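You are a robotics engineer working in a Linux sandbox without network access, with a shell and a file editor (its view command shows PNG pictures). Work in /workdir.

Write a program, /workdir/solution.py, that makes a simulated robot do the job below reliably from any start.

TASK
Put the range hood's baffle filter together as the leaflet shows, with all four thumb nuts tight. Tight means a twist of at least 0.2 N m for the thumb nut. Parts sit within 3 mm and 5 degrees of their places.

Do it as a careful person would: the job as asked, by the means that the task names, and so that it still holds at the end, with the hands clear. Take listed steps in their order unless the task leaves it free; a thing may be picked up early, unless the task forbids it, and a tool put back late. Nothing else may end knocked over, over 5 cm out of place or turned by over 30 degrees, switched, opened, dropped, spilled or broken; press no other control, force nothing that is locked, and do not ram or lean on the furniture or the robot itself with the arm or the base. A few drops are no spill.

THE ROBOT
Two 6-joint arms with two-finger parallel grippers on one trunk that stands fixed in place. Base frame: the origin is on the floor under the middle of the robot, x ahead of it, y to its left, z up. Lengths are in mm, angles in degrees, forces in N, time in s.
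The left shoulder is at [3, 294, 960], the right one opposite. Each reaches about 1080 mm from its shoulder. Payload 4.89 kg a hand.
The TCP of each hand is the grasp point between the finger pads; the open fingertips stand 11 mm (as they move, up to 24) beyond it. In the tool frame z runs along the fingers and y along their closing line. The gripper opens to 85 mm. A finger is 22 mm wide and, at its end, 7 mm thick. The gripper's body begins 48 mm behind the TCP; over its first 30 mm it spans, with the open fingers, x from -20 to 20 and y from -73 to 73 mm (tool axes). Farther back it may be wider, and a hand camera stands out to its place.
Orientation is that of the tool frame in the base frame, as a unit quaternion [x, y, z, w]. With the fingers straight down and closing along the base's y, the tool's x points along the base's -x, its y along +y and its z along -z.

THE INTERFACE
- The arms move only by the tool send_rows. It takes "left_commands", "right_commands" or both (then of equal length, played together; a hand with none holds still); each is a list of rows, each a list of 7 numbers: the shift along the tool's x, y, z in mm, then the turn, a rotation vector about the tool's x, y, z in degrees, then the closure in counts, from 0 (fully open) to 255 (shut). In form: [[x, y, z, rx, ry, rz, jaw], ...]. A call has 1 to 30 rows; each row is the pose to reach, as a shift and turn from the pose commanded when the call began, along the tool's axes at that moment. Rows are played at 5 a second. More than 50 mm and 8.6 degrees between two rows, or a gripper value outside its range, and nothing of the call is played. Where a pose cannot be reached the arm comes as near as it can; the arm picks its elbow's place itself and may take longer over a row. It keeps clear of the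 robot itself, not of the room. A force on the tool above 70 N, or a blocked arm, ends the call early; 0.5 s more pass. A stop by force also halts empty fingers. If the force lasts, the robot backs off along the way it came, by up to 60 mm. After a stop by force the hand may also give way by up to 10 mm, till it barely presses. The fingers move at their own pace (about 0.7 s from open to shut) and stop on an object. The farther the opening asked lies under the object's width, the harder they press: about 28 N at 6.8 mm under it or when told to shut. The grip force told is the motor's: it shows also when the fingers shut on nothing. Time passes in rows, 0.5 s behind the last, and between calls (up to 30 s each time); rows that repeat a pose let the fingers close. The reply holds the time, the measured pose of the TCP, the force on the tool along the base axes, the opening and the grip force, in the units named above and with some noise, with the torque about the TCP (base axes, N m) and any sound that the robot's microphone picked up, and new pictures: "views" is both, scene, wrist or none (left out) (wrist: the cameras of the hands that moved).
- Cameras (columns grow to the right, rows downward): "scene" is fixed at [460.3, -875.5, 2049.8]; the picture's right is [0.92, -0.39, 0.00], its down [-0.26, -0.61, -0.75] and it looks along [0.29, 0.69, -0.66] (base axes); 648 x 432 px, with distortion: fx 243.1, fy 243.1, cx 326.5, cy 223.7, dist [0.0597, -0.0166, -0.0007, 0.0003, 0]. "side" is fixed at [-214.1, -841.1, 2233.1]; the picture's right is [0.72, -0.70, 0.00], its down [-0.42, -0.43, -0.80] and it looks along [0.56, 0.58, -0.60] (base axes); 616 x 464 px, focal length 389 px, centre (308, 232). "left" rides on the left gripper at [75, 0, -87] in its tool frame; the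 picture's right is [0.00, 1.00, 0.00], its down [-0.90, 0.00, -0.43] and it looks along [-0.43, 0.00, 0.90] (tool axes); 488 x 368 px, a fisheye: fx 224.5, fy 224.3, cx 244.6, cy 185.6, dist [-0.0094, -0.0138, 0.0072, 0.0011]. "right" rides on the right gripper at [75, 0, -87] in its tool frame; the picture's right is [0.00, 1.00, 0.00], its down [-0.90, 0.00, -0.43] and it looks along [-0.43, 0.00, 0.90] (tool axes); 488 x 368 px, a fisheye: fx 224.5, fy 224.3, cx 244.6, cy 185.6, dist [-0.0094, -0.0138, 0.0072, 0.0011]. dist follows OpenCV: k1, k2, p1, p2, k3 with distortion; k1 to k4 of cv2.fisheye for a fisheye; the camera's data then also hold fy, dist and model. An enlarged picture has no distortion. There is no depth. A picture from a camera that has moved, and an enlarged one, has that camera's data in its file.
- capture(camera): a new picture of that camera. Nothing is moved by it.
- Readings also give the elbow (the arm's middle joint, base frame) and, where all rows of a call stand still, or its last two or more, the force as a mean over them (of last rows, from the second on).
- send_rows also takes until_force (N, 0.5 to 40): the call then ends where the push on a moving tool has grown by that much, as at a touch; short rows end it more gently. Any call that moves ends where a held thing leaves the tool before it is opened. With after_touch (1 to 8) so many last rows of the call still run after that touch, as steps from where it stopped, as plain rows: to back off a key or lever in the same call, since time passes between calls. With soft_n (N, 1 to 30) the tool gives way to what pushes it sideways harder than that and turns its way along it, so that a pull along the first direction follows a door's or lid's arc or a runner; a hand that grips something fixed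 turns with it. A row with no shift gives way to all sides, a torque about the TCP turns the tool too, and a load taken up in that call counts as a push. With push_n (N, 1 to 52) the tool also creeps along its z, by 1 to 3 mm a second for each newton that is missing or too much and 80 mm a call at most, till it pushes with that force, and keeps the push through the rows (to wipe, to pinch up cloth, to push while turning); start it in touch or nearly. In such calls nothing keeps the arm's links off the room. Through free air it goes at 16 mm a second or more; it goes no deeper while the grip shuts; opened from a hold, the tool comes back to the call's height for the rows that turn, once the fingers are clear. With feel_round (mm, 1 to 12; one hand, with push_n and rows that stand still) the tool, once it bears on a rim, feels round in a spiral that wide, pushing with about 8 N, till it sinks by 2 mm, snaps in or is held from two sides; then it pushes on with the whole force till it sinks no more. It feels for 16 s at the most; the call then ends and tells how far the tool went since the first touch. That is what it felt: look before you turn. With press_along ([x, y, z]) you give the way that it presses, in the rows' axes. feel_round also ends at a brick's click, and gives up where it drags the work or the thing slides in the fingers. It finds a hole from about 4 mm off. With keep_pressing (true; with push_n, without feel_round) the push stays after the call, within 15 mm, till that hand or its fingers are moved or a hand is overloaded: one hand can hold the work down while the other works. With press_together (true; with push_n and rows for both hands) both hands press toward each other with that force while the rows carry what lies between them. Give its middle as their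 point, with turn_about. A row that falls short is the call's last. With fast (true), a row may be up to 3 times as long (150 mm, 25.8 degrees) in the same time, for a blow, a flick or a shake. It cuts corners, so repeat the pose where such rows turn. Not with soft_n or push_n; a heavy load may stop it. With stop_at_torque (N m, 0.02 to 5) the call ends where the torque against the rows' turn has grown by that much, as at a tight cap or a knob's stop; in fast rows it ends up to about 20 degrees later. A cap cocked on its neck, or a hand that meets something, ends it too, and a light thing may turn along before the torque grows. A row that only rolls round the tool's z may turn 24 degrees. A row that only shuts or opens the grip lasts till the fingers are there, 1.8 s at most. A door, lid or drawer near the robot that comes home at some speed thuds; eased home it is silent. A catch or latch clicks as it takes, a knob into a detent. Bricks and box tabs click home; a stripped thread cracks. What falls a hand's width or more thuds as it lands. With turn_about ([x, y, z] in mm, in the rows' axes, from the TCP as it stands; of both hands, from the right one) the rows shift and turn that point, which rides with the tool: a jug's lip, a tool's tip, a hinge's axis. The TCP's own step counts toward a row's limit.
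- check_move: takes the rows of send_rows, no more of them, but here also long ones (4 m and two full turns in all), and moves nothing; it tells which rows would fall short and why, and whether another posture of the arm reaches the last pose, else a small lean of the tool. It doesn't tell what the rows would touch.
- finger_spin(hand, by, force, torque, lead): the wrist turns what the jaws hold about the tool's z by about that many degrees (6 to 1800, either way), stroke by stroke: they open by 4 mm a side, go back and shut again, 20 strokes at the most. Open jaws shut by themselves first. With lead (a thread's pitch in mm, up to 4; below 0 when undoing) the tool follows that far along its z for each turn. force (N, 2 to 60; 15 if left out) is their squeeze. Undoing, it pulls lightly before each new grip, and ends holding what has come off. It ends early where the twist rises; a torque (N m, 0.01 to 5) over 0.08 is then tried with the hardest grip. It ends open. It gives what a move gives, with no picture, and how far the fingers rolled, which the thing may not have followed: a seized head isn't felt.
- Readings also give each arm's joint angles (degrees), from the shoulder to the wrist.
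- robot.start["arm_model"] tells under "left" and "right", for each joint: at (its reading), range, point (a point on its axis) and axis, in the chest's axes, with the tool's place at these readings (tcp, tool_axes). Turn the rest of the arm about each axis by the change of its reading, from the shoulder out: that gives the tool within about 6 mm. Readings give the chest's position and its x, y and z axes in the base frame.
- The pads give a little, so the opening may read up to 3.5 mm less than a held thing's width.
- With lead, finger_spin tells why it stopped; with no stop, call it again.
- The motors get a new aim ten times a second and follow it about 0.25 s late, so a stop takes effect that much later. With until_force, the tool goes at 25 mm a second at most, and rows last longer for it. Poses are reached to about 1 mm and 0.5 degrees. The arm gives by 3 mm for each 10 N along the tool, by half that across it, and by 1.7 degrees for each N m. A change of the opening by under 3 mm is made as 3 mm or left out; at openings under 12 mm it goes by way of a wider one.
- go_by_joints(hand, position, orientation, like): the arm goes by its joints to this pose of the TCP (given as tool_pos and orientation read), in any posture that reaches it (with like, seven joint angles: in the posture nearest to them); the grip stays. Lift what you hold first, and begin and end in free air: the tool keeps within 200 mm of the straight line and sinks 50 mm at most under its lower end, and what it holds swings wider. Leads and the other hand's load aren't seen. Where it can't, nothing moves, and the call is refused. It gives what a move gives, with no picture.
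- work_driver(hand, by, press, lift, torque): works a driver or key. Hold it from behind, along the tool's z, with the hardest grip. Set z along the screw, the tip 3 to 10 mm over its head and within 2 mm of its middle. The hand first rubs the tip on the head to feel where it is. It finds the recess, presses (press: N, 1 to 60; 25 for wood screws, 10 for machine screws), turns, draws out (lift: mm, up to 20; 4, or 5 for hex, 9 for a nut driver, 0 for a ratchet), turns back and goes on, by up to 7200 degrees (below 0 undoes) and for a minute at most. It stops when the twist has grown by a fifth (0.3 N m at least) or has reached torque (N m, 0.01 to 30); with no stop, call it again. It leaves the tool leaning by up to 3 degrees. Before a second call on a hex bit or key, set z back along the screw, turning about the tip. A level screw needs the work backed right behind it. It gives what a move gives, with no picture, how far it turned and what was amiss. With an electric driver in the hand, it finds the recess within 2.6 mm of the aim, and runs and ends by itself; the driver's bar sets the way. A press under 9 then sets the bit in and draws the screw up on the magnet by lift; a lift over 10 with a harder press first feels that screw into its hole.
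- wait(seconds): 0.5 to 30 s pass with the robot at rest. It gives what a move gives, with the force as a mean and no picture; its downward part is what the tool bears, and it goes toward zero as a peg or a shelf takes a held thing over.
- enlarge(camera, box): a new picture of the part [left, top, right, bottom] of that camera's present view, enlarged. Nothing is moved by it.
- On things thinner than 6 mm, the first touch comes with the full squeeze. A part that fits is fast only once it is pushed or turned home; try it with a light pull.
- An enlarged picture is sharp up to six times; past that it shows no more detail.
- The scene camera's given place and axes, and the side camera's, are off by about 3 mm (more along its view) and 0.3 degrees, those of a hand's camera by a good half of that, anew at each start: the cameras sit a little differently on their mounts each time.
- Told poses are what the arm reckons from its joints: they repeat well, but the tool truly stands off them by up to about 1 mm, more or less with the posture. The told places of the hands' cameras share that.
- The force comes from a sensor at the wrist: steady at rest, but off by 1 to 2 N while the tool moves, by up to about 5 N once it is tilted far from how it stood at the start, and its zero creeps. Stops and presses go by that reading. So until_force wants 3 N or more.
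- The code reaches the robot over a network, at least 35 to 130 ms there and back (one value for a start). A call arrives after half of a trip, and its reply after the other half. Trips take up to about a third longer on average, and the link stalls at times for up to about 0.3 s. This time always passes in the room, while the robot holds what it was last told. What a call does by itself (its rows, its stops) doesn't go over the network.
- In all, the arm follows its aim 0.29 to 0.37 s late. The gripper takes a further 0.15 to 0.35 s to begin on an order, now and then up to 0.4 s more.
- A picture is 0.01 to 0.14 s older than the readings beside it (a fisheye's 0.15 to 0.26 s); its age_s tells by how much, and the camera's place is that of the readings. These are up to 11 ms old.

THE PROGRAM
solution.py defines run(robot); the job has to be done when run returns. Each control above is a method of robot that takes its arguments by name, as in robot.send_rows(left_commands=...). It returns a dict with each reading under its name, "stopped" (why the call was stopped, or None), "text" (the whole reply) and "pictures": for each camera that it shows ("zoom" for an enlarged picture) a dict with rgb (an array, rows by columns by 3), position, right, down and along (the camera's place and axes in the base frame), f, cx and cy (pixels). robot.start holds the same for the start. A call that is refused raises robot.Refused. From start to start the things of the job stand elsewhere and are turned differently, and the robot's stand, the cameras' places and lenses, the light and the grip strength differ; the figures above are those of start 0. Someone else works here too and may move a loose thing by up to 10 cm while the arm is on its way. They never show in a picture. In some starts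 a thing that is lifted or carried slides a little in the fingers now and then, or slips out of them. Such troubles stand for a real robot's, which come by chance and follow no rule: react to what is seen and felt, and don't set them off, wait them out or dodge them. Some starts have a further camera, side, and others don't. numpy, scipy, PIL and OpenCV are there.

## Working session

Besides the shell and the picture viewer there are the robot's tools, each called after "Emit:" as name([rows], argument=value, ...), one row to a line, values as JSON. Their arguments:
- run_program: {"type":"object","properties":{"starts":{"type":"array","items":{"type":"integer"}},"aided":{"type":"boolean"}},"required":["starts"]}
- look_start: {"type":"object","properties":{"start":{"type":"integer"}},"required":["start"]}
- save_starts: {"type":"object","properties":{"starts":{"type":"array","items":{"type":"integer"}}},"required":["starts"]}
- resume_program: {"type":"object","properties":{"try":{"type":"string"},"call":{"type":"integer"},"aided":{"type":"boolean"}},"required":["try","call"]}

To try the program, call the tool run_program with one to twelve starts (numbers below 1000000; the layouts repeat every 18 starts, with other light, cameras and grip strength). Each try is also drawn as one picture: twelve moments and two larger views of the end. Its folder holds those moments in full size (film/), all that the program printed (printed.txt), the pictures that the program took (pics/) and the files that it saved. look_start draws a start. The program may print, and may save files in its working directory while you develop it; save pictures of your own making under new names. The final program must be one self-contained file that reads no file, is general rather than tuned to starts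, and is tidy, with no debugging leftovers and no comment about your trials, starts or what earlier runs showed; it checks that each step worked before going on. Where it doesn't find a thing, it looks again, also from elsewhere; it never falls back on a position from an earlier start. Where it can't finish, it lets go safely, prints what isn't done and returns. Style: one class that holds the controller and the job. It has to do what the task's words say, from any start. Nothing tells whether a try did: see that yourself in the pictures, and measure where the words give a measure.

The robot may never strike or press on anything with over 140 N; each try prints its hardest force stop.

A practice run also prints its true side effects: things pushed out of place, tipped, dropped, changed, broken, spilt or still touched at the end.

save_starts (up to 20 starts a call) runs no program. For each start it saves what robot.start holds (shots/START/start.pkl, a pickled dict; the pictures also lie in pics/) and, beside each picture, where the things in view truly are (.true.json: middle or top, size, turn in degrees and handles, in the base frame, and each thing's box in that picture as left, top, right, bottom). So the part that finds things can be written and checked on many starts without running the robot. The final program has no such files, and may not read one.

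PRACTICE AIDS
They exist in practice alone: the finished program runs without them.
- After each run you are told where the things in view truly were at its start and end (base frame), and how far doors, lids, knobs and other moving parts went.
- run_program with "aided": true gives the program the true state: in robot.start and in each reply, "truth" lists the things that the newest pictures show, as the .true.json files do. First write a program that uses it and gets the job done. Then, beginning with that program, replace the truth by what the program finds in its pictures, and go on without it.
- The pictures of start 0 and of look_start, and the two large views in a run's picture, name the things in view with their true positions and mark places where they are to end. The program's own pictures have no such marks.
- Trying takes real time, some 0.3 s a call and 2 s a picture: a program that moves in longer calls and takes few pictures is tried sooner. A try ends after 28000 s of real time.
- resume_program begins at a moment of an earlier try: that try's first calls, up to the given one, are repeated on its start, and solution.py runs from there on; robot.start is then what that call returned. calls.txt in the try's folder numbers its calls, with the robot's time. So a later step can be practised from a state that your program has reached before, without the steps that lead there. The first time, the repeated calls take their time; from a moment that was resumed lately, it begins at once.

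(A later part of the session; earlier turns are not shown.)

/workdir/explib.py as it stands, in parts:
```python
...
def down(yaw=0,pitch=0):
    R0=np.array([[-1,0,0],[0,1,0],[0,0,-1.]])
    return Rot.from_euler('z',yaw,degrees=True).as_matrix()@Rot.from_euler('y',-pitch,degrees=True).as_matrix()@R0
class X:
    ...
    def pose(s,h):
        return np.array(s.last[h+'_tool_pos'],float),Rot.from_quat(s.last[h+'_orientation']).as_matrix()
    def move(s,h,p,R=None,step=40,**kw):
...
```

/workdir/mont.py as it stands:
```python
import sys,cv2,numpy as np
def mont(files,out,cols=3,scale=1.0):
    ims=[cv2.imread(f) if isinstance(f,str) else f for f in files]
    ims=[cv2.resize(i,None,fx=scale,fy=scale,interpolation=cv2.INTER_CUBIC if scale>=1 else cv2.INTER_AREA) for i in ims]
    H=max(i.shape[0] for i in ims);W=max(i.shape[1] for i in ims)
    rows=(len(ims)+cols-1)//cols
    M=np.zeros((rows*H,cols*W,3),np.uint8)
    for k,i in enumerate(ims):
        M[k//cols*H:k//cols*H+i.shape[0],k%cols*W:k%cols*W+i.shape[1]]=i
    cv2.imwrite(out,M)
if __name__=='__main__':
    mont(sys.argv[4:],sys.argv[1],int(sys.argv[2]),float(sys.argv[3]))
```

```bash
cd /workdir; cat runs/005*/printed.txt | cut -c1-900
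```

```text
move left [ 560  200 1050] -> [559.6, 199.7, 1049.6] None [-0.6, -0.3, 0.4] [9.5, 6.4, 0.0, 97.0, 103.5, 89.8, 9.4] 1.5
move right [ 620. -350.  800.] -> [619.6, -350.0, 800.0] None [0.0, 0.1, 0.1] [-6.6, 26.9, 0.0, 112.3, 139.0, 90.1, -6.5] 3.7
(array([-0.4,  0. ,  0. ]), array([ 0.  ,  0.23, -0.11]))
clock: 3.7
left_tool_pos: [560.1, 199.9, 1049.6]
left_orientation: [0.001, 1.0, 0.0, 0.001]
left_contact_force: [-0.4, -1.3, 0.9]
left_torque: [0.19, -0.07, 0.0]
left_gripper_width: 85.0
left_gripper_force: 0.1
left_joint angles: [9.6, 6.5, 0.0, 96.9, 103.4, 90.0, 9.5]
left_elbow: [106.2, 405.1, 1382.1]
right_tool_pos: [619.6, -350.0, 800.0]
right_orientation: [0.001, 1.0, 0.0, -0.002]
right_contact_force: [0.0, 0.1, 0.1]
right_torque: [-0.01, 0.0, 0.01]
right_gripper_width: 85.0
right_gripper_force: 0.0
right_joint angles: [-6.6, 26.9, 0.0, 112.3, 139.0, 90.1, -6.5]
right_elbow: [252.0, -434.9, 1338.8]
right joints allow a turn about the tool's z of: [180.0, -160.0]
chest position: [-0.0, 0.1, 960.0]
chest axes: [[1.0, 0.0001, -0.0001], [-0.0001, 1.0, 0.0], [0.0001, 0.0, 1.0]]
wait (array([-0.6, -0.2, -0.4]), array([ 0.  ,  0.11, -0.11]))
wait (array([-0.6, -0.2, -0.4]), array([ 0.  ,  0.11, -0.11]))
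move right [ 620. -350.  800.] -> [620.2, -350.6, 800.5] None [-0.1, 0.1, 0.1] [-6.7, 26.9, 0.0, 112.3, 139.1, 90.0, -6.6] 6.7
(array([ 0.2, -0.6,  0.5]), array([ 0.  ,  0.11, -0.11]))
move right [ 620. -350.  800.] -> [620.5, -349.4, 800.2] None [-0.1, 0.2, -0.2] [-6.6, 26.9, 0.0, 112.2, 139.1, 90.0, -6.5] 7.7
(array([0.5, 0.6, 0.2]), array([ 0.  ,  0.11, -0.11]))
move right [ 620. -350.  800.] -> [618.9, -349.9, 799.2] None [0.4, -0.2, 0.2] [-6.6, 26.8, 0.0, 112.8, 140.1, 90.1, -7.0] 8.6
(array([-1.1,  0.1, -0.8]), array([-0.23, -0.34,  0.46]))
move right [ 620. -350.  800.] -> [620.2, -350.3, 800.3] None [-0.3, -0.1, -0.4] [-6.7, 26.9, 0.0, 112.3, 139.1, 90.0, -6.6] 9.5
(array([ 0.2, -0.3,  0.3]), array([ 0.  ,  0.11, -0.11]))
wait (array([ 0.1, -0.2,  0.2]), array([ 0.  ,  0.11, -0.11]))
move right [ 620. -350.  795.] -> [620.2, -350.3, 795.1] None [0.7, 0.0, -0.1] [-6.6, 27.5, 0.0, 112.4, 139.8, 90.0, -6.6] 11.5
(array([ 0.2, -0.3,  0.1]), array([ 0.  ,  0.11, -0.11]))
move right [ 620. -350.  790.] -> [620.5, -349.2, 789.9] None [-0.1, 0.2, -0.2] [-6.5, 28.1, 0.0, 112.4, 140.5, 90.0, -6.5] 12.5
(array([ 0.5,  0.8, -0.1]), array([ 0.  ,  0.11, -0.11]))
move right [ 620. -350.  785.] -> [620.0, -350.5, 785.0] None [0.1, 0.0, -0.2] [-6.7, 28.6, 0.0, 112.7, 141.2, 90.0, -6.6] 13.4
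(array([ 0. , -0.5,  0. ]), array([ 0.  ,  0.11, -0.11]))
move right [ 880. -250.  830.] -> [878.5, -248.5, 832.3] None [0.2, 0.0, -0.2] [2.5, 55.9, 0.0, 52.6, 108.9, 89.8, -7.6] 15.8
(array([-1.5,  1.5,  2.3]), array([ 0.26, -0.32,  0.21]))
wait (array([-1.6,  1.4,  2. ]), array([ 0.27, -0.44,  0.1 ]))
wait (array([-1.6,  1.4,  2. ]), array([ 0.27, -0.44,  0.1 ]))
move right [ 880. -250.  830.] -> [880.3, -249.6, 830.3] None [0.0, -0.1, 0.1] [2.5, 56.7, 0.0, 51.3, 107.8, 90.0, -7.6] 18.8
(array([0.3, 0.4, 0.3]), array([-0.02,  0.23,  0.1 ]))
move right [ 880. -250.  830.] -> [880.1, -250.3, 830.4] None [-0.1, 0.0, 0.1] [2.5, 56.3, 0.0, 52.1, 108.7, 90.2, -7.6] 19.8
(array([ 0.1, -0.3,  0.4]), array([-0.21, -0.25,  0.1 ]))
move right [ 880. -250.  830.] -> [880.1, -250.5, 829.2] None [0.5, 0.1, 0.1] [2.5, 56.6, 0.0, 51.5, 107.9, 90.0, -7.7] 20.7
(array([ 0.1, -0.5, -0.8]), array([-0.02,  0.23,  0.1 ]))
move right [ 880. -250.  830.] -> [880.4, -249.5, 830.2] None [-0.1, -0.1, -0.1] [2.5, 56.7, 0.0, 51.3, 107.8, 90.0, -7.6] 21.6
(array([0.4, 0.5, 0.2]), array([-0.02,  0.23,  0.1 ]))
wait (array([0.4, 0.5, 0.2]), array([-0.02,  0.23,  0.1 ]))
move right [ 880. -250.  825.] -> [879.5, -249.9, 825.3] None [0.3, -0.3, -0.2] [2.4, 56.3, 0.0, 52.9, 109.7, 89.8, -7.7] 23.6
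(array([-0.5,  0.1,  0.3]), array([ 0.27, -0.44,  0.1 ]))
move right [ 880. -250.  820.] -> [879.5, -249.6, 819.5] None [0.0, -0.1, 0.0] [2.5, 57.1, 0.0, 52.1, 109.0, 90.0, -7.1] 24.6
(array([-0.5,  0.4, -0.5]), array([-0.02,  0.23, -0.36]))
move right [ 880. -250.  815.] -> [880.6, -250.3, 815.5] None [0.2, 0.0, 0.0] [2.6, 57.3, 0.0, 52.5, 110.1, 90.2, -7.6] 25.5
(array([ 0.6, -0.3,  0.5]), array([-0.32, -0.26,  0.1 ]))
move right [ 620 -380  830] -> [619.6, -380.6, 829.4] None [0.3, -0.1, 0.1] [-9.9, 23.4, 0.0, 111.8, 135.1, 89.6, -99.9] 28.4
move right [ 620 -380  772] -> [620.4, -380.5, 772.4] None [0.2, 0.1, -0.2] [-9.8, 29.8, 0.0, 113.5, 143.3, 90.0, -99.7] 29.5
move right [ 620 -380  745] -> [621.0, -379.8, 765.6] stopped in row 8 (right hand): the force on the tool changed by as much as was asked; the commanded pose now lies on the row's line, as far along as the tool got [-1.0, -0.1, 1.6] [-9.7, 30.6, 0.0, 113.7, 144.6, 89.9, -99.6] 33.0
JAW 0 85.0 85.8 [621.0, -379.8, 765.6] [-1.0, -0.1, 1.6]
clock: 33.0
left_tool_pos: [560.0, 200.0, 1049.7]
left_orientation: [0.001, 1.0, 0.0, 0.001]
left_contact_force: [-0.4, -0.5, 1.0]
left_torque: [0.09, -0.06, 0.01]
left_gripper_width: 85.0
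left_gripper_force: 0.1
left_joint angles: [9.5, 6.5, 0.0, 96.9, 103.4, 90.0, 9.4]
left_elbow: [106.2, 405.1, 1382.1]
right_tool_pos: [621.0, -379.8, 765.6]
right_orientation: [-0.706, 0.708, -0.002, 0.002]
right_contact_force: [-1.0, -0.1, 1.6]
right_torque: [0.03, -0.09, 0.01]
right_gripper_width: 85.8
right_gripper_force: 0.9
right_joint angles: [-9.7, 30.6, 0.0, 113.7, 144.6, 89.9, -99.6]
right_elbow: [275.1, -450.1, 1326.1]
right joints allow a turn about the tool's z of: [270.0, -70.0]
chest position: [-0.1, 0.1, 960.0]
chest axes: [[1.0, 0.0, 0.0], [0.0, 1.0, 0.0], [0.0, 0.0, 1.0]]
stopped in row 8 (right hand): the force on the tool changed by as much as was asked; the commanded pose now lies on the row's line, as far along as the tool got
[620.2, -379.5, 766.1] [0.4, -0.3, 0.5]
move right [ 620 -380  772] -> [619.5, -380.3, 771.0] None [0.0, 0.4, -0.6] [-9.8, 29.9, 0.0, 113.7, 143.7, 90.0, -99.7] 35.0
move right [ 620 -380  772] -> [620.4, -379.7, 772.3] None [0.5, 0.0, -0.3] [-9.6, 29.9, 0.0, 113.1, 142.6, 90.2, -99.8] 36.6
move right [ 620 -380  745] -> [620.6, -379.7, 770.3] stopped in row 5 (right hand): the force on the tool changed by as much as was asked; the commanded pose now lies on the row's line, as far along as the tool got [-0.8, -0.2, 1.3] [-9.6, 30.1, 0.0, 113.4, 143.3, 90.1, -99.9] 39.6
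JAW 40 72.4 72.4 [620.6, -379.7, 770.3] [-0.8, -0.2, 1.3]
[620.7, -379.7, 770.3] [-0.6, -0.3, 1.2]
move right [ 620 -380  772] -> [619.3, -380.2, 771.2] None [0.1, -0.2, 0.1] [-9.7, 29.9, 0.0, 113.5, 143.3, 90.1, -99.5] 41.5
move right [ 620 -380  772] -> [620.3, -379.6, 772.1] None [-0.1, 0.1, -0.4] [-9.7, 29.8, 0.0, 113.6, 143.6, 89.9, -99.8] 43.2
move right [ 620 -380  745] -> [620.5, -379.8, 759.7] stopped in row 11 (right hand): the force on the tool changed by as much as was asked; the commanded pose now lies on the row's line, as far along as the tool got [0.1, -0.1, 0.8] [-9.7, 31.3, 0.0, 113.7, 145.2, 89.9, -99.8] 47.3
JAW 80 58.4 58.4 [620.5, -379.8, 759.7] [0.1, -0.1, 0.8]
[620.6, -379.8, 759.8] [-0.1, -0.2, 0.2]
move right [ 620 -380  772] -> [620.1, -380.3, 772.2] None [0.0, 0.0, -0.9] [-9.6, 29.9, 0.0, 113.3, 142.9, 90.3, -99.7] 49.3
move right [ 620 -380  772] -> [620.0, -380.3, 772.2] None [0.1, -0.1, -0.5] [-9.8, 29.7, 0.0, 113.8, 143.8, 89.9, -99.4] 50.9
move right [ 620 -380  745] -> [619.2, -380.1, 761.8] stopped in row 9 (right hand): the force on the tool changed by as much as was asked; the commanded pose now lies on the row's line, as far along as the tool got [0.2, -0.3, 0.9] [-9.8, 30.9, 0.0, 114.0, 145.2, 89.9, -99.8] 54.7
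JAW 110 48.3 48.3 [619.2, -380.1, 761.8] [0.2, -0.3, 0.9]
[619.2, -380.1, 761.8] [0.1, -0.3, 0.4]
move right [ 620 -380  772] -> [620.7, -379.5, 772.1] None [0.0, 0.2, -0.6] [-9.7, 29.9, 0.0, 113.3, 143.0, 89.8, -99.8] 56.7
move right [ 620 -380  772] -> [620.4, -380.1, 772.0] None [0.0, 0.0, -0.2] [-9.6, 29.9, 0.0, 113.2, 142.8, 90.3, -99.2] 58.4
move right [ 620 -380  745] -> [620.4, -380.3, 762.6] stopped in row 10 (right hand): the force on the tool changed by as much as was asked; the commanded pose now lies on the row's line, as far along as the tool got [0.1, -0.1, 0.7] [-9.7, 31.0, 0.0, 113.7, 144.6, 90.0, -99.7] 62.2
JAW 130 42.3 42.3 [620.4, -380.3, 762.6] [0.1, -0.1, 0.7]
[620.4, -380.3, 762.7] [0.0, -0.1, 0.2]
move right [ 620 -380  772] -> [619.5, -380.3, 771.7] None [-0.2, 0.2, -0.2] [-9.7, 29.8, 0.0, 113.7, 143.5, 90.0, -99.7] 64.2
move right [ 620 -380  772] -> [619.6, -380.3, 771.8] None [-0.2, 0.2, -0.3] [-9.7, 29.8, 0.0, 113.6, 143.5, 90.0, -99.7] 65.9
move right [ 620 -380  745] -> [620.2, -379.4, 763.6] stopped in row 9 (right hand): the force on the tool changed by as much as was asked; the commanded pose now lies on the row's line, as far along as the tool got [-0.3, -0.2, 0.3] [-9.6, 30.9, 0.0, 113.7, 144.5, 90.0, -100.1] 69.6
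JAW 150 35.3 35.3 [620.2, -379.4, 763.6] [-0.3, -0.2, 0.3]
[620.2, -379.4, 763.6] [-0.2, -0.1, -0.1]
move right [ 620 -380  772] -> [619.6, -380.3, 771.8] None [-0.3, 0.1, -0.4] [-9.7, 29.8, 0.0, 113.6, 143.5, 90.0, -99.7] 71.7
move right [ 620 -380  772] -> [619.7, -380.3, 771.9] None [-0.2, 0.0, -0.5] [-9.7, 29.8, 0.0, 113.6, 143.5, 90.0, -99.7] 73.4
move right [ 620 -380  745] -> [620.1, -379.8, 764.3] stopped in row 8 (right hand): the force on the tool changed by as much as was asked; the commanded pose now lies on the row's line, as far along as the tool got [-0.5, 0.2, 0.6] [-9.7, 30.8, 0.0, 113.6, 144.4, 90.0, -99.6] 76.8
JAW 180 25.2 25.2 [620.1, -379.8, 764.3] [-0.5, 0.2, 0.6]
[620.1, -379.8, 764.4] [-0.2, 0.0, 0.1]
move right [ 620 -380  772] -> [620.1, -379.9, 771.8] None [0.2, 0.1, -0.5] [-9.7, 29.9, 0.0, 113.6, 143.5, 90.0, -100.1] 78.9
move right [ 620 -380  772] -> [620.1, -380.0, 771.9] None [0.3, 0.0, -0.6] [-9.7, 29.9, 0.0, 113.6, 143.5, 90.0, -99.6] 80.5
move right [ 620 -380  745] -> [620.2, -379.7, 764.7] stopped in row 8 (right hand): the force on the tool changed by as much as was asked; the commanded pose now lies on the row's line, as far along as the tool got [0.3, 0.3, 1.5] [-9.7, 30.7, 0.0, 113.6, 144.4, 90.0, -99.6] 83.9
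JAW 200 18.5 18.5 [620.2, -379.7, 764.7] [0.3, 0.3, 1.5]
[620.2, -379.7, 764.8] [0.5, 0.5, 0.9]
move right [ 620 -380  772] -> [620.0, -380.8, 771.9] None [0.1, -0.1, -0.3] [-9.8, 29.8, 0.0, 113.6, 143.5, 90.0, -99.7] 86.0
move right [ 620 -380  772] -> [620.2, -380.0, 772.0] None [0.0, 0.2, -0.2] [-9.7, 29.9, 0.0, 113.5, 143.5, 90.0, -100.1] 87.6
move right [ 620 -380  745] -> [619.6, -379.7, 765.0] stopped in row 8 (right hand): the force on the tool changed by as much as was asked; the commanded pose now lies on the row's line, as far along as the tool got [0.0, 0.0, 1.1] [-9.7, 30.7, 0.0, 113.8, 144.5, 90.0, -100.1] 91.0
JAW 220 11.2 11.2 [619.6, -379.7, 765.0] [0.0, 0.0, 1.1]
[619.6, -379.7, 765.0] [0.0, 0.1, 0.6]
move right [ 620 -380  772] -> [620.6, -380.1, 771.7] None [0.7, 0.2, 0.2] [-9.8, 30.0, 0.0, 113.2, 142.7, 89.9, -99.7] 93.0
move right [ 620 -380  772] -> [619.7, -379.9, 772.0] None [0.1, 0.3, -0.4] [-9.5, 29.9, 0.0, 113.5, 143.3, 90.5, -99.4] 94.7
move right [ 620 -380  745] -> [619.6, -380.0, 764.4] stopped in row 9 (right hand): the force on the tool changed by as much as was asked; the commanded pose now lies on the row's line, as far along as the tool got [0.1, 0.1, 0.9] [-9.7, 30.7, 0.0, 113.7, 144.5, 90.0, -99.6] 98.3
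JAW 255 0.0 0.0 [619.6, -380.0, 764.4] [0.1, 0.1, 0.9]
[619.6, -379.9, 764.4] [0.2, -0.3, 0.3]
move right [ 620 -380  772] -> [620.3, -380.2, 771.7] None [-0.3, -0.1, -0.3] [-9.7, 29.9, 0.0, 113.5, 143.5, 90.0, -99.7] 100.3
{'stopped': None, 'text': 'right hand would fall short: row 2 (row 2: joint 3 at its end (1 is at the shoulder); short by 236.0 mm and 0.0 degrees; no clear posture reaches the last pose from here)', 'right hand would fall short': 'row 2 (row 2: joint 3 at its end (1 is at the shoulder); short by 236.0 mm and 0.0 degrees; no clear posture reaches the last pose from here)', 'truth': [{'name': 'filter frame', 'centre': [856.0, -181.0, 763.0], 'size': [268.0, 160.0, 46.0], 'yaw': 95.0, 'tilt': 0, 'foot_top_z': [740.0, 786.0]}, {'name': 'grease trough', 'centre': [698.0, -3.0, 747.0], 'size': [36.0, 150.0, 15.0], 'yaw': -93.0, 'tilt': 0, 'foot_top_z': [740.0, 755.0]}, {'name': 'grease trough', 'centre': [710.0, 62.0, 747.0], 'size': [36.0, 150.0, 15.0], 'yaw': -92.0, 'tilt': 0, 'foot_top_z': [740.0, 755.0]}, {'name': 'grease trough', 'centre': [720.0, 152.0, 747.0], 'size': [36.0, 150.0, 15.
{'stopped': None, 'text': "clock: 100.3\nleft_tool_pos: [560.0, 200.0, 1049.7]\nleft_orientation: [0.001, 1.0, 0.0, 0.001]\nleft_contact_force: [-0.5, -0.8, 1.3]\nleft_torque: [0.12, -0.08, 0.01]\nleft_gripper_width: 85.0\nleft_gripper_force: 0.0\nleft_joint angles: [9.5, 6.5, 0.0, 96.9, 103.4, 90.0, 9.4]\nleft_elbow: [106.2, 405.1, 1382.1]\nright_tool_pos: [620.3, -380.2, 771.7]\nright_orientation: [-0.706, 0.708, 0.0, 0.0]\nright_contact_force: [-0.3, -0.1, -0.3]\nright_torque: [0.02, -0.05, 0.0]\nright_gripper_width: 0.0\nright_gripper_force: 20.0\nright_joint angles: [-9.7, 29.9, 0.0, 113.5, 143.5, 90.0, -99.7]\nright_elbow: [270.1, -449.1, 1328.0]\nright joints allow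 a turn about the tool's z of: [270.0, -70.0]\nchest position: [-0.1, 0.1, 960.0]\nchest axes: [[1.0, 0.0, 0.0], [0.0, 1.0, 0.0], [0.0, 0.0, 1.0]]", 'clock': 100.3, 'left_tool_pos': [560.0, 200.0, 1049.7], 'left_orientat
```

```bash
cd /workdir; cat explib.py > solution.py; cat >> solution.py <<'E'
def run(robot):
    x=X(robot); h='right'
    log=[]
    def hold(h): x.last=robot.send_rows(**{h+'_commands':[[0,0,0,0,0,0,x.jaw[h]]]})
    def cap(h,name):
        hold(h); r=robot.capture(camera=h); p=dict(r['pictures'][h]); p['truth']=r.get('truth'); p['tool']=x.pose(h); p['width']=x.last[h+'_gripper_width']
        pickle.dump(p,open(name+'.pkl','wb'))
    x.move('left',[760,110,1000],down(0,5)); cap('left','sl0')
    x.move('left',[840,110,960],down(0,22)); cap('left','sl1')
    x.move('left',[450,350,1050],down(0,0))
    x.move(h,[780,-480,1000],down(0,5)); cap(h,'sr0')
    x.move(h,[900,-480,960],down(0,15)); cap(h,'sr1')
    x.move(h,[780,-180,1000],down(0,5)); cap(h,'sr2')
    T=robot.start['truth']; f=[t for t in T if t['name']=='filter frame'][0]
    c=np.array(f['centre']); yaw=(f['yaw']%180)-90
    for i,dy in enumerate([0,-70,70]):
        x.move(h,[c[0]-20,c[1],880],down(yaw+dy,0)); cap(h,f'fr{i}')
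    x.move(h,[c[0],c[1]-46,840],down(yaw,0)); cap(h,'fr3')
    if abs(c[0]-856)<1:
        rng=np.random.default_rng(0); cum=np.zeros(6)
        x.move(h,[820,-250,850],down(0,0))
        for i in range(70):
            d=np.zeros(6); k=i%5
            if k==0: d=np.r_[rng.normal(0,8,2),-15,0,0,rng.normal(0,2)]
            if k==1: d=np.r_[rng.normal(0,.7,2),0,0,0,rng.normal(0,.3)]
            if k>1: d[2]=5
            x.last=robot.send_rows(right_commands=[[*map(float,d),0]]*2)
            log.append((d,x.last['right_tool_pos'],x.last['right_orientation'],x.last['right_joint angles']))
        pickle.dump(log,open('log.pkl','wb'))
E
```

```text
(no output)
```

Emit:
run_program(starts=[0,2,9,13,17,6], aided=true)

```text
start 0: the program ran to its end; ended at 114 s after 99 calls; force stops 0; side effects: none; picture: runs/006_start0/film.png
truly, at the start (base frame, mm): filter frame middle [856.0, -181.0, 763.0], turned 95.0 degrees; grease trough middle [698.0, -3.0, 747.0], turned -93.0 degrees; grease trough middle [710.0, 62.0, 747.0], turned -92.0 degrees; grease trough middle [720.0, 152.0, 747.0], turned -116.0 degrees; grease trough middle [883.0, 4.0, 747.0], turned -82.0 degrees; grease trough middle [858.0, 134.0, 747.0], turned 165.0 degrees; baffle cover middle [738.0, -364.0, 747.0], turned -91.0 degrees; baffle cover middle [695.0, -428.0, 747.0], turned -85.0 degrees; baffle cover middle [785.0, -562.0, 747.0], turned -81.0 degrees; baffle cover middle [888.0, -428.0, 747.0], turned -95.0 degrees; clamp bar middle [622.0, -185.0, 744.0], turned -89.0 degrees; clamp bar middle [701.0, -177.0, 744.0], turned -83.0 degrees; thumb nut middle [710.0, -486.0, 748.0], turned 149.0 degrees; thumb nut middle [645.0, -546.0, 748.0], turned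 -91.0 degrees; thumb nut middle [956.0, -596.0, 748.0], turned 23.0 degrees; thumb nut middle [949.0, -513.0, 748.0], turned -76.0 degrees
truly, at the end (base frame, mm): filter frame middle [856.0, -181.0, 763.0], turned 95.0 degrees; grease trough middle [698.0, -3.0, 747.0], turned -93.0 degrees; grease trough middle [710.0, 62.0, 747.0], turned -92.0 degrees; grease trough middle [720.0, 152.0, 747.0], turned -116.0 degrees; grease trough middle [883.0, 4.0, 747.0], turned -82.0 degrees; grease trough middle [858.0, 134.0, 747.0], turned 165.0 degrees; baffle cover middle [738.0, -364.0, 747.0], turned -91.0 degrees; baffle cover middle [695.0, -428.0, 747.0], turned -85.0 degrees; baffle cover middle [785.0, -562.0, 747.0], turned -81.0 degrees; baffle cover middle [888.0, -428.0, 747.0], turned -95.0 degrees; clamp bar middle [622.0, -185.0, 744.0], turned -89.0 degrees; clamp bar middle [701.0, -177.0, 744.0], turned -83.0 degrees; thumb nut middle [710.0, -486.0, 748.0], turned 149.0 degrees; thumb nut middle [645.0, -546.0, 748.0], turned -91.0 degrees; thumb nut middle [956.0, -596.0, 748.0], turned 23.0 degrees; thumb nut middle [949.0, -513.0, 748.0], turned -76.0 degrees
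move left [ 760  110 1000] -> [760.2, 110.8, 999.1] None [0.1, -1.0, 0.6] [14.0, 35.9, 0.0, 64.6, 105.2, 91.0, 13.8] 1.9
move left [840 110 960] -> [839.4, 110.4, 960.1] None [-0.4, -0.6, 0.5] [14.0, 41.4, 0.0, 67.8, 130.3, 95.4, 13.3] 4.3
move left [ 450  350 1050] -> [450.2, 350.3, 1049.1] None [-0.7, 0.1, 0.3] [-9.8, -15.4, 0.0, 117.1, 102.2, 89.8, -9.8] 8.4
move right [ 780 -480 1000] -> [780.3, -479.8, 1000.9] None [-0.3, 0.8, -0.7] [-15.8, 29.6, 0.0, 74.5, 108.6, 88.8, -15.7] 10.6
move right [ 900 -480  960] -> [899.6, -479.2, 960.7] None [-0.2, -0.5, -0.5] [-14.3, 43.3, 0.0, 61.6, 119.5, 86.2, -14.0] 13.1
move right [ 780 -180 1000] -> [780.9, -179.7, 999.2] None [0.3, -0.1, 0.0] [8.6, 35.0, 0.0, 66.3, 106.2, 91.1, 8.6] 16.7
move right [ 836. -181.  880.] -> [836.0, -180.6, 880.1] None [-0.1, 0.7, -0.1] [7.6, 49.8, 0.0, 56.8, 106.6, 89.8, 2.6] 19.2
move right [ 836. -181.  880.] -> [835.7, -180.8, 880.1] None [0.3, 0.4, 0.4] [7.6, 49.8, 0.0, 56.8, 106.7, 89.9, 72.6] 22.8
move right [ 836. -181.  880.] -> [836.2, -181.0, 880.2] None [0.1, -0.3, -0.8] [7.7, 50.0, 0.0, 56.5, 106.5, 90.1, -67.3] 28.1
move right [ 856. -227.  840.] -> [856.3, -227.6, 839.6] None [0.3, 0.5, -0.3] [4.2, 53.2, 0.0, 56.4, 109.4, 90.0, -1.1] 31.6
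move right [ 820 -250  850] -> [819.7, -250.3, 849.4] None [0.6, 0.0, -0.2] [2.8, 46.6, 0.0, 67.7, 114.6, 90.2, 2.9] 33.8

start 2: the program ran to its end; ended at 32 s after 28 calls; force stops 0; side effects: none; picture: runs/006_start2/film.png
truly, at the start (base frame, mm): filter frame middle [886.0, -241.0, 763.0], turned -95.0 degrees; grease trough middle [773.0, -62.0, 747.0], turned -88.0 degrees; grease trough middle [750.0, 40.0, 747.0], turned -107.0 degrees; grease trough middle [858.0, 139.0, 747.0], turned 90.0 degrees; grease trough middle [941.0, -25.0, 747.0], turned -92.0 degrees; grease trough middle [1008.0, 59.0, 747.0], turned 91.0 degrees; baffle cover middle [760.0, -425.0, 747.0], turned -91.0 degrees; baffle cover middle [743.0, -509.0, 747.0], turned -88.0 degrees; baffle cover middle [962.0, -423.0, 747.0], turned -89.0 degrees; baffle cover middle [885.0, -564.0, 747.0], turned -172.0 degrees; clamp bar middle [699.0, -251.0, 744.0], turned -96.0 degrees; clamp bar middle [747.0, -247.0, 744.0], turned -90.0 degrees; thumb nut middle [997.0, -628.0, 748.0], turned 80.0 degrees; thumb nut middle [706.0, -620.0, 748.0], turned -163.0 degrees; thumb nut middle [717.0, -570.0, 748.0], turned -101.0 degrees; thumb nut middle [810.0, -566.0, 748.0], turned -171.0 degrees
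truly, at the end (base frame, mm): filter frame middle [886.0, -241.0, 763.0], turned -95.0 degrees; grease trough middle [773.0, -62.0, 747.0], turned -88.0 degrees; grease trough middle [750.0, 40.0, 747.0], turned -107.0 degrees; grease trough middle [858.0, 139.0, 747.0], turned 90.0 degrees; grease trough middle [941.0, -25.0, 747.0], turned -92.0 degrees; grease trough middle [1008.0, 59.0, 747.0], turned 91.0 degrees; baffle cover middle [760.0, -425.0, 747.0], turned -91.0 degrees; baffle cover middle [743.0, -509.0, 747.0], turned -88.0 degrees; baffle cover middle [962.0, -423.0, 747.0], turned -89.0 degrees; baffle cover middle [885.0, -564.0, 747.0], turned -172.0 degrees; clamp bar middle [699.0, -251.0, 744.0], turned -96.0 degrees; clamp bar middle [747.0, -247.0, 744.0], turned -90.0 degrees; thumb nut middle [997.0, -628.0, 748.0], turned 80.0 degrees; thumb nut middle [706.0, -620.0, 748.0], turned -163.0 degrees; thumb nut middle [717.0, -570.0, 748.0], turned -101.0 degrees; thumb nut middle [810.0, -566.0, 748.0], turned -171.0 degrees
move left [ 760  110 1000] -> [760.1, 110.4, 1000.0] None [-0.1, 0.5, 0.5] [14.1, 35.9, 0.0, 64.6, 105.3, 91.1, 14.0] 2.2
move left [840 110 960] -> [839.7, 109.7, 960.5] None [-1.2, 0.1, -0.8] [14.0, 41.4, 0.0, 67.9, 130.5, 95.1, 13.0] 4.4
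move left [ 450  350 1050] -> [449.4, 348.4, 1048.7] None [0.9, -0.3, -0.4] [-9.4, -15.6, 0.0, 117.3, 102.4, 89.9, -9.4] 8.5
move right [ 780 -480 1000] -> [780.2, -480.0, 999.9] None [-0.2, 1.4, 0.5] [-15.9, 29.6, 0.0, 74.7, 108.9, 88.7, -15.8] 10.9
move right [ 900 -480  960] -> [899.8, -479.0, 960.3] None [-0.3, 1.1, 0.1] [-14.3, 43.5, 0.0, 61.1, 118.9, 86.2, -13.7] 13.4
move right [ 780 -180 1000] -> [778.8, -180.5, 999.0] None [-0.4, 1.6, 0.1] [8.5, 34.8, 0.0, 66.5, 106.1, 91.0, 8.1] 16.8
move right [ 866. -241.  880.] -> [866.0, -241.3, 880.1] None [0.5, 1.1, 0.3] [3.1, 52.1, 0.0, 52.6, 104.7, 89.9, 8.1] 19.2
move right [ 866. -241.  880.] -> [866.8, -241.0, 879.9] None [-0.7, 0.9, -0.2] [3.2, 52.3, 0.0, 52.2, 104.4, 90.2, 78.3] 22.7
move right [ 866. -241.  880.] -> [866.0, -240.8, 879.8] None [0.1, 0.8, 0.2] [3.1, 52.1, 0.0, 52.6, 104.6, 89.8, -61.6] 27.9
move right [ 886. -287.  840.] -> [885.7, -287.2, 840.1] None [-0.4, 2.4, 0.3] [-0.1, 55.8, 0.0, 51.6, 107.4, 89.8, 4.6] 31.3

start 9: the program ran to its end; ended at 32 s after 28 calls; force stops 0; side effects: none; picture: runs/006_start9/film.png
truly, at the start (base frame, mm): filter frame middle [823.0, -190.0, 763.0], turned 97.0 degrees; grease trough middle [691.0, -7.0, 747.0], turned -90.0 degrees; grease trough middle [768.0, 53.0, 747.0], turned -91.0 degrees; grease trough middle [698.0, 167.0, 747.0], turned 54.0 degrees; grease trough middle [890.0, -5.0, 747.0], turned -88.0 degrees; grease trough middle [969.0, 136.0, 747.0], turned 47.0 degrees; baffle cover middle [710.0, -375.0, 747.0], turned -91.0 degrees; baffle cover middle [693.0, -436.0, 747.0], turned -85.0 degrees; baffle cover middle [883.0, -373.0, 747.0], turned -90.0 degrees; baffle cover middle [886.0, -435.0,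 747.0], turned -93.0 degrees; clamp bar middle [616.0, -182.0, 744.0], turned -88.0 degrees; clamp bar middle [695.0, -207.0, 744.0], turned -93.0 degrees; thumb nut middle [867.0, -578.0, 748.0], turned 6.0 degrees; thumb nut middle [976.0, -496.0, 748.0], turned -79.0 degrees; thumb nut middle [874.0, -501.0, 748.0], turned 160.0 degrees; thumb nut middle [621.0, -556.0, 748.0], turned 65.0 degrees
truly, at the end (base frame, mm): filter frame middle [823.0, -190.0, 763.0], turned 97.0 degrees; grease trough middle [691.0, -7.0, 747.0], turned -90.0 degrees; grease trough middle [768.0, 53.0, 747.0], turned -91.0 degrees; grease trough middle [698.0, 167.0, 747.0], turned 54.0 degrees; grease trough middle [890.0, -5.0, 747.0], turned -88.0 degrees; grease trough middle [969.0, 136.0, 747.0], turned 47.0 degrees; baffle cover middle [710.0, -375.0, 747.0], turned -91.0 degrees; baffle cover middle [693.0, -436.0, 747.0], turned -85.0 degrees; baffle cover middle [883.0, -373.0, 747.0], turned -90.0 degrees; baffle cover middle [886.0, -435.0, 747.0], turned -93.0 degrees; clamp bar middle [616.0, -182.0, 744.0], turned -88.0 degrees; clamp bar middle [695.0, -207.0, 744.0], turned -93.0 degrees; thumb nut middle [867.0, -578.0, 748.0], turned 6.0 degrees; thumb nut middle [976.0, -496.0, 748.0], turned -79.0 degrees; thumb nut middle [874.0, -501.0, 748.0], turned 160.0 degrees; thumb nut middle [621.0, -556.0, 748.0], turned 65.0 degrees
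move left [ 760  110 1000] -> [760.3, 110.4, 999.2] None [-0.4, -0.2, 0.2] [14.2, 36.0, 0.0, 64.5, 105.1, 91.2, 14.0] 1.5
move left [840 110 960] -> [840.0, 109.8, 960.8] None [-0.5, 0.3, 1.5] [14.0, 41.4, 0.0, 67.9, 130.5, 95.1, 12.9] 4.0
move left [ 450  350 1050] -> [449.0, 348.5, 1048.9] None [0.0, -0.2, 0.9] [-9.6, -15.5, 0.0, 117.1, 101.9, 89.7, -9.6] 8.3
move right [ 780 -480 1000] -> [780.1, -479.2, 999.4] None [-0.2, 0.0, 0.0] [-15.8, 29.6, 0.0, 74.7, 109.0, 88.9, -15.6] 10.6
move right [ 900 -480  960] -> [899.5, -479.3, 960.6] None [-0.4, 0.2, 0.2] [-14.3, 43.5, 0.0, 61.1, 118.9, 86.4, -14.1] 13.1
move right [ 780 -180 1000] -> [779.9, -179.5, 999.6] None [0.2, -0.3, 0.2] [8.6, 34.9, 0.0, 66.3, 106.0, 90.9, 8.6] 16.6
move right [ 803. -190.  880.] -> [803.3, -189.3, 880.1] None [0.1, 0.0, 0.5] [7.3, 45.0, 0.0, 65.6, 110.5, 90.0, 0.2] 19.1
move right [ 803. -190.  880.] -> [803.5, -190.5, 880.4] None [0.1, 0.1, -0.3] [7.3, 44.9, 0.0, 65.9, 110.9, 90.3, 70.6] 22.6
move right [ 803. -190.  880.] -> [802.4, -189.7, 879.7] None [0.2, 0.1, 0.0] [7.2, 44.7, 0.0, 66.2, 111.0, 89.6, -69.9] 27.9
move right [ 823. -236.  840.] -> [823.6, -236.7, 839.8] None [-0.3, 0.1, 0.2] [3.7, 48.2, 0.0, 66.1, 114.2, 90.1, -3.3] 31.4

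start 13: the program ran to its end; ended at 34 s after 28 calls; force stops 0; side effects: none; picture: runs/006_start13/film.png
truly, at the start (base frame, mm): filter frame middle [858.0, -179.0, 763.0], turned -94.0 degrees; grease trough middle [710.0, -5.0, 747.0], turned -89.0 degrees; grease trough middle [889.0, 32.0, 747.0], turned 69.0 degrees; grease trough middle [700.0, 199.0, 747.0], turned -80.0 degrees; grease trough middle [916.0, 189.0, 747.0], turned -106.0 degrees; grease trough middle [737.0, 116.0, 747.0], turned 89.0 degrees; baffle cover middle [692.0, -375.0, 747.0], turned -86.0 degrees; baffle cover middle [695.0, -522.0, 747.0], turned -4.0 degrees; baffle cover middle [861.0, -372.0, 747.0], turned -85.0 degrees; baffle cover middle [901.0, -443.0, 747.0], turned -93.0 degrees; clamp bar middle [635.0, -178.0, 744.0], turned -85.0 degrees; clamp bar middle [692.0, -202.0, 744.0], turned -86.0 degrees; thumb nut middle [637.0, -506.0, 748.0], turned -177.0 degrees; thumb nut middle [883.0, -518.0, 748.0], turned -149.0 degrees; thumb nut middle [817.0, -563.0, 748.0], turned -127.0 degrees; thumb nut middle [943.0, -594.0, 748.0], turned -114.0 degrees
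truly, at the end (base frame, mm): filter frame middle [858.0, -179.0, 763.0], turned -94.0 degrees; grease trough middle [710.0, -5.0, 747.0], turned -89.0 degrees; grease trough middle [889.0, 32.0, 747.0], turned 69.0 degrees; grease trough middle [700.0, 199.0, 747.0], turned -80.0 degrees; grease trough middle [916.0, 189.0, 747.0], turned -106.0 degrees; grease trough middle [737.0, 116.0, 747.0], turned 89.0 degrees; baffle cover middle [692.0, -375.0, 747.0], turned -86.0 degrees; baffle cover middle [695.0, -522.0, 747.0], turned -4.0 degrees; baffle cover middle [861.0, -372.0, 747.0], turned -85.0 degrees; baffle cover middle [901.0, -443.0, 747.0], turned -93.0 degrees; clamp bar middle [635.0, -178.0, 744.0], turned -85.0 degrees; clamp bar middle [692.0, -202.0, 744.0], turned -86.0 degrees; thumb nut middle [637.0, -506.0, 748.0], turned -177.0 degrees; thumb nut middle [883.0, -518.0, 748.0], turned -149.0 degrees; thumb nut middle [817.0, -563.0, 748.0], turned -127.0 degrees; thumb nut middle [943.0, -594.0, 748.0], turned -114.0 degrees
move left [ 760  110 1000] -> [760.0, 110.1, 1000.1] None [-0.6, 0.6, 0.2] [14.1, 35.9, 0.0, 64.5, 105.2, 91.0, 13.9] 1.9
move left [840 110 960] -> [839.3, 110.0, 960.2] None [-0.5, 1.1, -0.6] [14.0, 41.4, 0.0, 67.8, 130.3, 95.3, 13.0] 4.2
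move left [ 450  350 1050] -> [449.4, 348.5, 1048.5] None [-0.2, -0.3, 0.0] [-9.3, -15.5, 0.0, 117.2, 102.3, 90.1, -9.4] 8.3
move right [ 780 -480 1000] -> [778.8, -480.6, 1001.3] None [0.4, 0.1, -0.1] [-16.0, 29.2, 0.0, 75.1, 109.2, 88.6, -15.9] 11.5
move right [ 900 -480  960] -> [900.0, -479.9, 959.0] None [-0.6, 0.1, 0.0] [-14.3, 43.6, 0.0, 61.1, 119.1, 86.5, -14.3] 14.8
move right [ 780 -180 1000] -> [781.5, -179.9, 1001.3] None [0.3, 0.4, 0.4] [8.6, 35.0, 0.0, 65.9, 105.8, 90.9, 8.8] 18.3
move right [ 838. -179.  880.] -> [837.5, -177.7, 879.5] None [0.1, 0.0, 0.5] [7.7, 50.3, 0.0, 56.0, 106.3, 89.7, 11.7] 20.8
move right [ 838. -179.  880.] -> [837.7, -179.3, 879.9] None [0.4, 0.0, 0.1] [7.7, 50.4, 0.0, 55.7, 105.9, 90.0, 81.8] 24.3
move right [ 838. -179.  880.] -> [838.2, -179.2, 880.2] None [0.3, 0.1, 0.0] [7.7, 50.3, 0.0, 55.8, 106.1, 90.0, -58.5] 29.6
move right [ 858. -225.  840.] -> [857.9, -224.9, 839.8] None [0.5, 0.0, 0.1] [4.5, 53.5, 0.0, 56.0, 109.4, 90.4, 8.5] 33.1

start 17: the program ran to its end; ended at 37 s after 28 calls; force stops 0; side effects: none; picture: runs/006_start17/film.png
truly, at the start (base frame, mm): filter frame middle [825.0, -193.0, 763.0], turned -88.0 degrees; grease trough middle [715.0, -14.0, 747.0], turned -89.0 degrees; grease trough middle [714.0, 63.0, 747.0], turned -91.0 degrees; grease trough middle [741.0, 170.0, 747.0], turned 124.0 degrees; grease trough middle [904.0, 17.0, 747.0], turned -95.0 degrees; grease trough middle [929.0, 116.0, 747.0], turned 76.0 degrees; baffle cover middle [618.0, -264.0, 747.0], turned 173.0 degrees; baffle cover middle [684.0, -466.0, 747.0], turned 14.0 degrees; baffle cover middle [861.0, -412.0, 747.0], turned 76.0 degrees; baffle cover middle [996.0, -520.0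, 747.0], turned 118.0 degrees; clamp bar middle [602.0, -26.0, 744.0], turned 93.0 degrees; clamp bar middle [679.0, -186.0, 744.0], turned -87.0 degrees; thumb nut middle [705.0, -587.0, 748.0], turned -82.0 degrees; thumb nut middle [790.0, -587.0, 748.0], turned 115.0 degrees; thumb nut middle [773.0, -508.0, 748.0], turned -3.0 degrees; thumb nut middle [881.0, -484.0, 748.0], turned -56.0 degrees
truly, at the end (base frame, mm): filter frame middle [825.0, -193.0, 763.0], turned -88.0 degrees; grease trough middle [715.0, -14.0, 747.0], turned -89.0 degrees; grease trough middle [714.0, 63.0, 747.0], turned -91.0 degrees; grease trough middle [741.0, 170.0, 747.0], turned 124.0 degrees; grease trough middle [904.0, 17.0, 747.0], turned -95.0 degrees; grease trough middle [929.0, 116.0, 747.0], turned 76.0 degrees; baffle cover middle [618.0, -264.0, 747.0], turned 173.0 degrees; baffle cover middle [684.0, -466.0, 747.0], turned 14.0 degrees; baffle cover middle [861.0, -412.0, 747.0], turned 76.0 degrees; baffle cover middle [996.0, -520.0, 747.0], turned 118.0 degrees; clamp bar middle [602.0, -26.0, 744.0], turned 93.0 degrees; clamp bar middle [679.0, -186.0, 744.0], turned -87.0 degrees; thumb nut middle [705.0, -587.0, 748.0], turned -82.0 degrees; thumb nut middle [790.0, -587.0, 748.0], turned 115.0 degrees; thumb nut middle [773.0, -508.0, 748.0], turned -3.0 degrees; thumb nut middle [881.0, -484.0, 748.0], turned -56.0 degrees
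move left [ 760  110 1000] -> [760.0, 110.0, 1000.6] None [0.1, 0.1, 0.0] [14.2, 36.0, 0.0, 64.4, 105.0, 91.2, 14.1] 2.0
move left [840 110 960] -> [839.6, 110.5, 960.5] None [0.0, -0.2, 0.2] [13.9, 41.4, 0.0, 68.0, 130.6, 95.0, 13.0] 4.5
move left [ 450  350 1050] -> [449.2, 348.2, 1048.0] None [0.3, 0.4, 0.1] [-9.4, -15.4, 0.0, 117.2, 102.3, 89.9, -9.3] 8.8
move right [ 780 -480 1000] -> [779.4, -480.8, 1000.3] None [0.2, 0.2, -0.6] [-16.0, 29.4, 0.0, 74.9, 109.1, 88.7, -15.8] 12.1
move right [ 900 -480  960] -> [900.2, -478.6, 959.6] None [-0.7, -0.5, -0.1] [-14.3, 43.4, 0.0, 61.5, 119.5, 86.2, -13.9] 15.9
move right [ 780 -180 1000] -> [780.1, -180.1, 1000.2] None [-0.1, -0.1, -0.4] [8.5, 34.9, 0.0, 66.3, 106.0, 90.9, 8.5] 19.6
move right [ 805. -193.  880.] -> [804.9, -193.0, 880.0] None [-0.1, -0.1, -0.2] [7.1, 45.1, 0.0, 65.4, 110.3, 90.1, 5.1] 22.4
move right [ 805. -193.  880.] -> [804.9, -192.9, 880.2] None [0.0, 0.9, 0.0] [7.0, 45.0, 0.0, 65.8, 110.7, 89.9, 74.7] 26.2
move right [ 805. -193.  880.] -> [805.1, -192.8, 879.9] None [0.4, 0.0, -0.5] [7.0, 45.1, 0.0, 65.5, 110.4, 89.9, -65.4] 31.7
move right [ 825. -239.  840.] -> [825.3, -239.0, 839.7] None [0.9, -0.2, 0.0] [3.5, 48.2, 0.0, 66.2, 114.6, 89.9, 1.4] 35.5

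start 6: the program ran to its end; ended at 34 s after 28 calls; force stops 0; side effects: none; picture: runs/006_start6/film.png
truly, at the start (base frame, mm): filter frame middle [874.0, -135.0, 763.0], turned -89.0 degrees; grease trough middle [710.0, 45.0, 747.0], turned -89.0 degrees; grease trough middle [682.0, 117.0, 747.0], turned -101.0 degrees; grease trough middle [689.0, 222.0, 747.0], turned 78.0 degrees; grease trough middle [894.0, 51.0, 747.0], turned -86.0 degrees; grease trough middle [1017.0, 149.0, 747.0], turned 83.0 degrees; baffle cover middle [722.0, -325.0, 747.0], turned -91.0 degrees; baffle cover middle [717.0, -385.0, 747.0], turned -85.0 degrees; baffle cover middle [890.0, -325.0, 747.0], turned -88.0 degrees; baffle cover middle [943.0, -401.0, 747.0], turned -106.0 degrees; clamp bar middle [623.0, -135.0, 744.0], turned -88.0 degrees; clamp bar middle [735.0, -150.0, 744.0], turned -86.0 degrees; thumb nut middle [700.0, -448.0, 748.0], turned -10.0 degrees; thumb nut middle [628.0, -527.0, 748.0], turned 112.0 degrees; thumb nut middle [819.0, -446.0, 748.0], turned 129.0 degrees; thumb nut middle [605.0, -354.0, 748.0], turned 23.0 degrees
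truly, at the end (base frame, mm): filter frame middle [874.0, -135.0, 763.0], turned -89.0 degrees; grease trough middle [710.0, 45.0, 747.0], turned -89.0 degrees; grease trough middle [682.0, 117.0, 747.0], turned -101.0 degrees; grease trough middle [689.0, 222.0, 747.0], turned 78.0 degrees; grease trough middle [894.0, 51.0, 747.0], turned -86.0 degrees; grease trough middle [1017.0, 149.0, 747.0], turned 83.0 degrees; baffle cover middle [722.0, -325.0, 747.0], turned -91.0 degrees; baffle cover middle [717.0, -385.0, 747.0], turned -85.0 degrees; baffle cover middle [890.0, -325.0, 747.0], turned -88.0 degrees; baffle cover middle [943.0, -401.0, 747.0], turned -106.0 degrees; clamp bar middle [623.0, -135.0, 744.0], turned -88.0 degrees; clamp bar middle [735.0, -150.0, 744.0], turned -86.0 degrees; thumb nut middle [700.0, -448.0, 748.0], turned -10.0 degrees; thumb nut middle [628.0, -527.0, 748.0], turned 112.0 degrees; thumb nut middle [819.0, -446.0, 748.0], turned 129.0 degrees; filter leaflet middle [1089.0, -133.0, 873.0], turned -91.0 degrees
move left [ 760  110 1000] -> [760.5, 110.4, 999.1] None [-0.4, 0.1, -0.1] [14.2, 36.0, 0.0, 64.6, 105.3, 91.2, 14.0] 2.0
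move left [840 110 960] -> [839.6, 110.2, 959.9] None [-0.4, -0.3, 0.5] [13.9, 41.4, 0.0, 68.0, 130.6, 95.0, 13.0] 4.6
move left [ 450  350 1050] -> [450.0, 348.7, 1049.7] None [0.1, -0.4, 0.0] [-9.5, -15.2, 0.0, 116.8, 101.8, 89.8, -9.5] 8.9
move right [ 780 -480 1000] -> [780.1, -479.7, 1000.4] None [0.1, 0.2, -0.5] [-15.9, 29.5, 0.0, 74.6, 108.8, 88.7, -15.8] 10.7
move right [ 900 -480  960] -> [899.7, -479.5, 960.2] None [0.4, -0.1, -0.2] [-14.3, 43.4, 0.0, 61.3, 119.2, 86.3, -13.8] 13.4
move right [ 780 -180 1000] -> [780.0, -180.3, 999.6] None [0.1, -0.5, 0.2] [8.6, 34.8, 0.0, 66.5, 106.4, 91.0, 8.5] 17.1
move right [ 854. -135.  880.] -> [852.8, -135.0, 879.3] None [0.2, -0.1, 0.1] [10.7, 55.1, 0.0, 46.9, 101.8, 90.2, 9.5] 19.8
move right [ 854. -135.  880.] -> [854.3, -134.3, 879.7] None [0.4, -0.2, -0.7] [10.6, 55.4, 0.0, 46.3, 101.6, 89.7, 79.8] 23.5
move right [ 854. -135.  880.] -> [854.4, -135.2, 880.4] None [0.5, -0.3, -0.2] [10.7, 55.5, 0.0, 45.9, 101.1, 90.3, -60.2] 28.9
move right [ 874. -181.  840.] -> [874.1, -181.2, 839.3] None [-0.1, 0.2, -0.1] [7.1, 57.7, 0.0, 47.9, 105.7, 89.6, 6.1] 32.5
```

```bash
cd /workdir; ls runs
```

```text
002_start0
003_start0
004_start0
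005_start0
006_start0
006_start13
006_start17
006_start2
006_start6
006_start9
```

```bash
cd /workdir; python3 -c "
import pickle,numpy as np,cv2
from scipy.spatial.transform import Rotation as Rot
from explib import down
L=pickle.load(open('runs/006_start0/log.pkl','rb'))
p=np.array([820,-250,850.]);R=down()
for i,(d,pos,q,j) in enumerate(L):
    p=p+R@d[:3];R=R@Rot.from_rotvec(d[3:],degrees=True).as_matrix()
    if i<35: print(np.round(d[[0,1,2,5]],1),np.round(pos-p,1),np.round(Rot.from_matrix(Rot.from_quat(q).as_matrix()@R.T).as_rotvec(degrees=True),2))
from mont import mont
ims=[pickle.load(open(f'runs/006_start{s}/{n}.pkl','rb'))['rgb'][...,::-1] for s in (2,9,13) for n in 'sl0 sl1 sr0 sr1 sr2 fr0 fr1 fr3'.split()]
mont(ims[:16],'v/a.png',4,1)
"
```

```text
[  1.   -1.1 -15.    1.3] [-0.4  0.4  0.5] [-0.35 -0.34  0.02]
[ 0.1 -0.4  0.   0.1] [-0.3  0.7  0.3] [-0.35 -0.34  0.13]
[0. 0. 5. 0.] [ 0.3 -0.3  0.5] [-0.35 -0.34  0.13]
[0. 0. 5. 0.] [-0.  -0.2 -0.3] [-0.35 -0.34  0.13]
[0. 0. 5. 0.] [-0.  -0.1 -0.2] [-0.35 -0.34  0.13]
[ 10.4   7.6 -15.   -1.4] [ 0.1 -0.5 -0.2] [-0.34 -0.34 -0.13]
[-0.9 -0.4  0.   0. ] [ 0.2 -0.3 -0.3] [-0.34 -0.34 -0.23]
[0. 0. 5. 0.] [ 0.1 -0.4 -0.3] [-0.34 -0.34 -0.23]
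[0. 0. 5. 0.] [ 0.1 -0.5 -0.3] [-0.34 -0.34 -0.23]
[0. 0. 5. 0.] [ 0.2 -0.5 -0.1] [-0.34 -0.34 -0.23]
[-18.6  -1.8 -15.   -2.5] [-0.5  0.2 -0.1] [-0.22 -0.23 -0.09]
[-0.5 -0.4  0.  -0.1] [-0.2  0.  -0.1] [-0.34 -0.35 -0.19]
[0. 0. 5. 0.] [0.  0.  0.2] [-0.34 -0.35 -0.19]
[0. 0. 5. 0.] [-0.2 -0.1 -0.3] [-0.34 -0.35 -0.19]
[0. 0. 5. 0.] [ 0.  -0.1 -0.1] [-0.34 -0.35 -0.19]
[  3.3   8.3 -15.   -0.3] [-0.1 -0.2  0. ] [-0.22 -0.35  0.01]
[ 1.  -0.5  0.   0.1] [-0.3 -0.2  0.1] [-0.22 -0.35  0.12]
[0. 0. 5. 0.] [ 0.1 -0.2  0. ] [-0.22 -0.23  0.12]
[0. 0. 5. 0.] [-0.1 -0.3  0. ] [-0.22 -0.23  0.12]
[0. 0. 5. 0.] [-0.2 -0.1  0. ] [-0.22 -0.35  0.12]
[  7.2   0.8 -15.   -1.5] [-0.2 -0.3  0.3] [-0.22 -0.35 -0.33]
[-0.6 -0.3  0.   0.1] [ 0.1 -0.5  0.3] [-0.22 -0.24 -0.27]
[0. 0. 5. 0.] [ 0.1 -0.4  0.2] [-0.22 -0.24 -0.27]
[0. 0. 5. 0.] [ 0.1 -0.6 -0.1] [-0.22 -0.24 -0.27]
[0. 0. 5. 0.] [ 0.2 -0.3 -0.1] [-0.22 -0.24 -0.27]
[ -8.1  -1.7 -15.   -0.3] [-0.7 -0.2  0.3] [-0.22 -0.24 -0.13]
[0.4 0.2 0.  0.1] [-0.3 -0.3  0.4] [-0.33 -0.24 -0.02]
[0. 0. 5. 0.] [-0.1 -0.4  0.1] [-0.33 -0.24 -0.02]
[0. 0. 5. 0.] [-0.1 -0.4  0.2] [-0.33 -0.24 -0.02]
[0. 0. 5. 0.] [-0.1 -0.1  0. ] [-0.33 -0.24 -0.02]
[ -5.2  -1.  -15.    1.6] [-0.3  0.2  0.6] [-0.34 -0.24  0.17]
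[ 1.  -0.9  0.   0.5] [ 0.3 -0.   0.5] [-0.34 -0.24  0.05]
[0. 0. 5. 0.] [0.3 0.3 0.3] [-0.34 -0.24  0.05]
[0. 0. 5. 0.] [0.2 0.3 0.4] [-0.34 -0.24  0.05]
[0. 0. 5. 0.] [0.4 0.1 0.2] [-0.34 -0.24  0.05]
```

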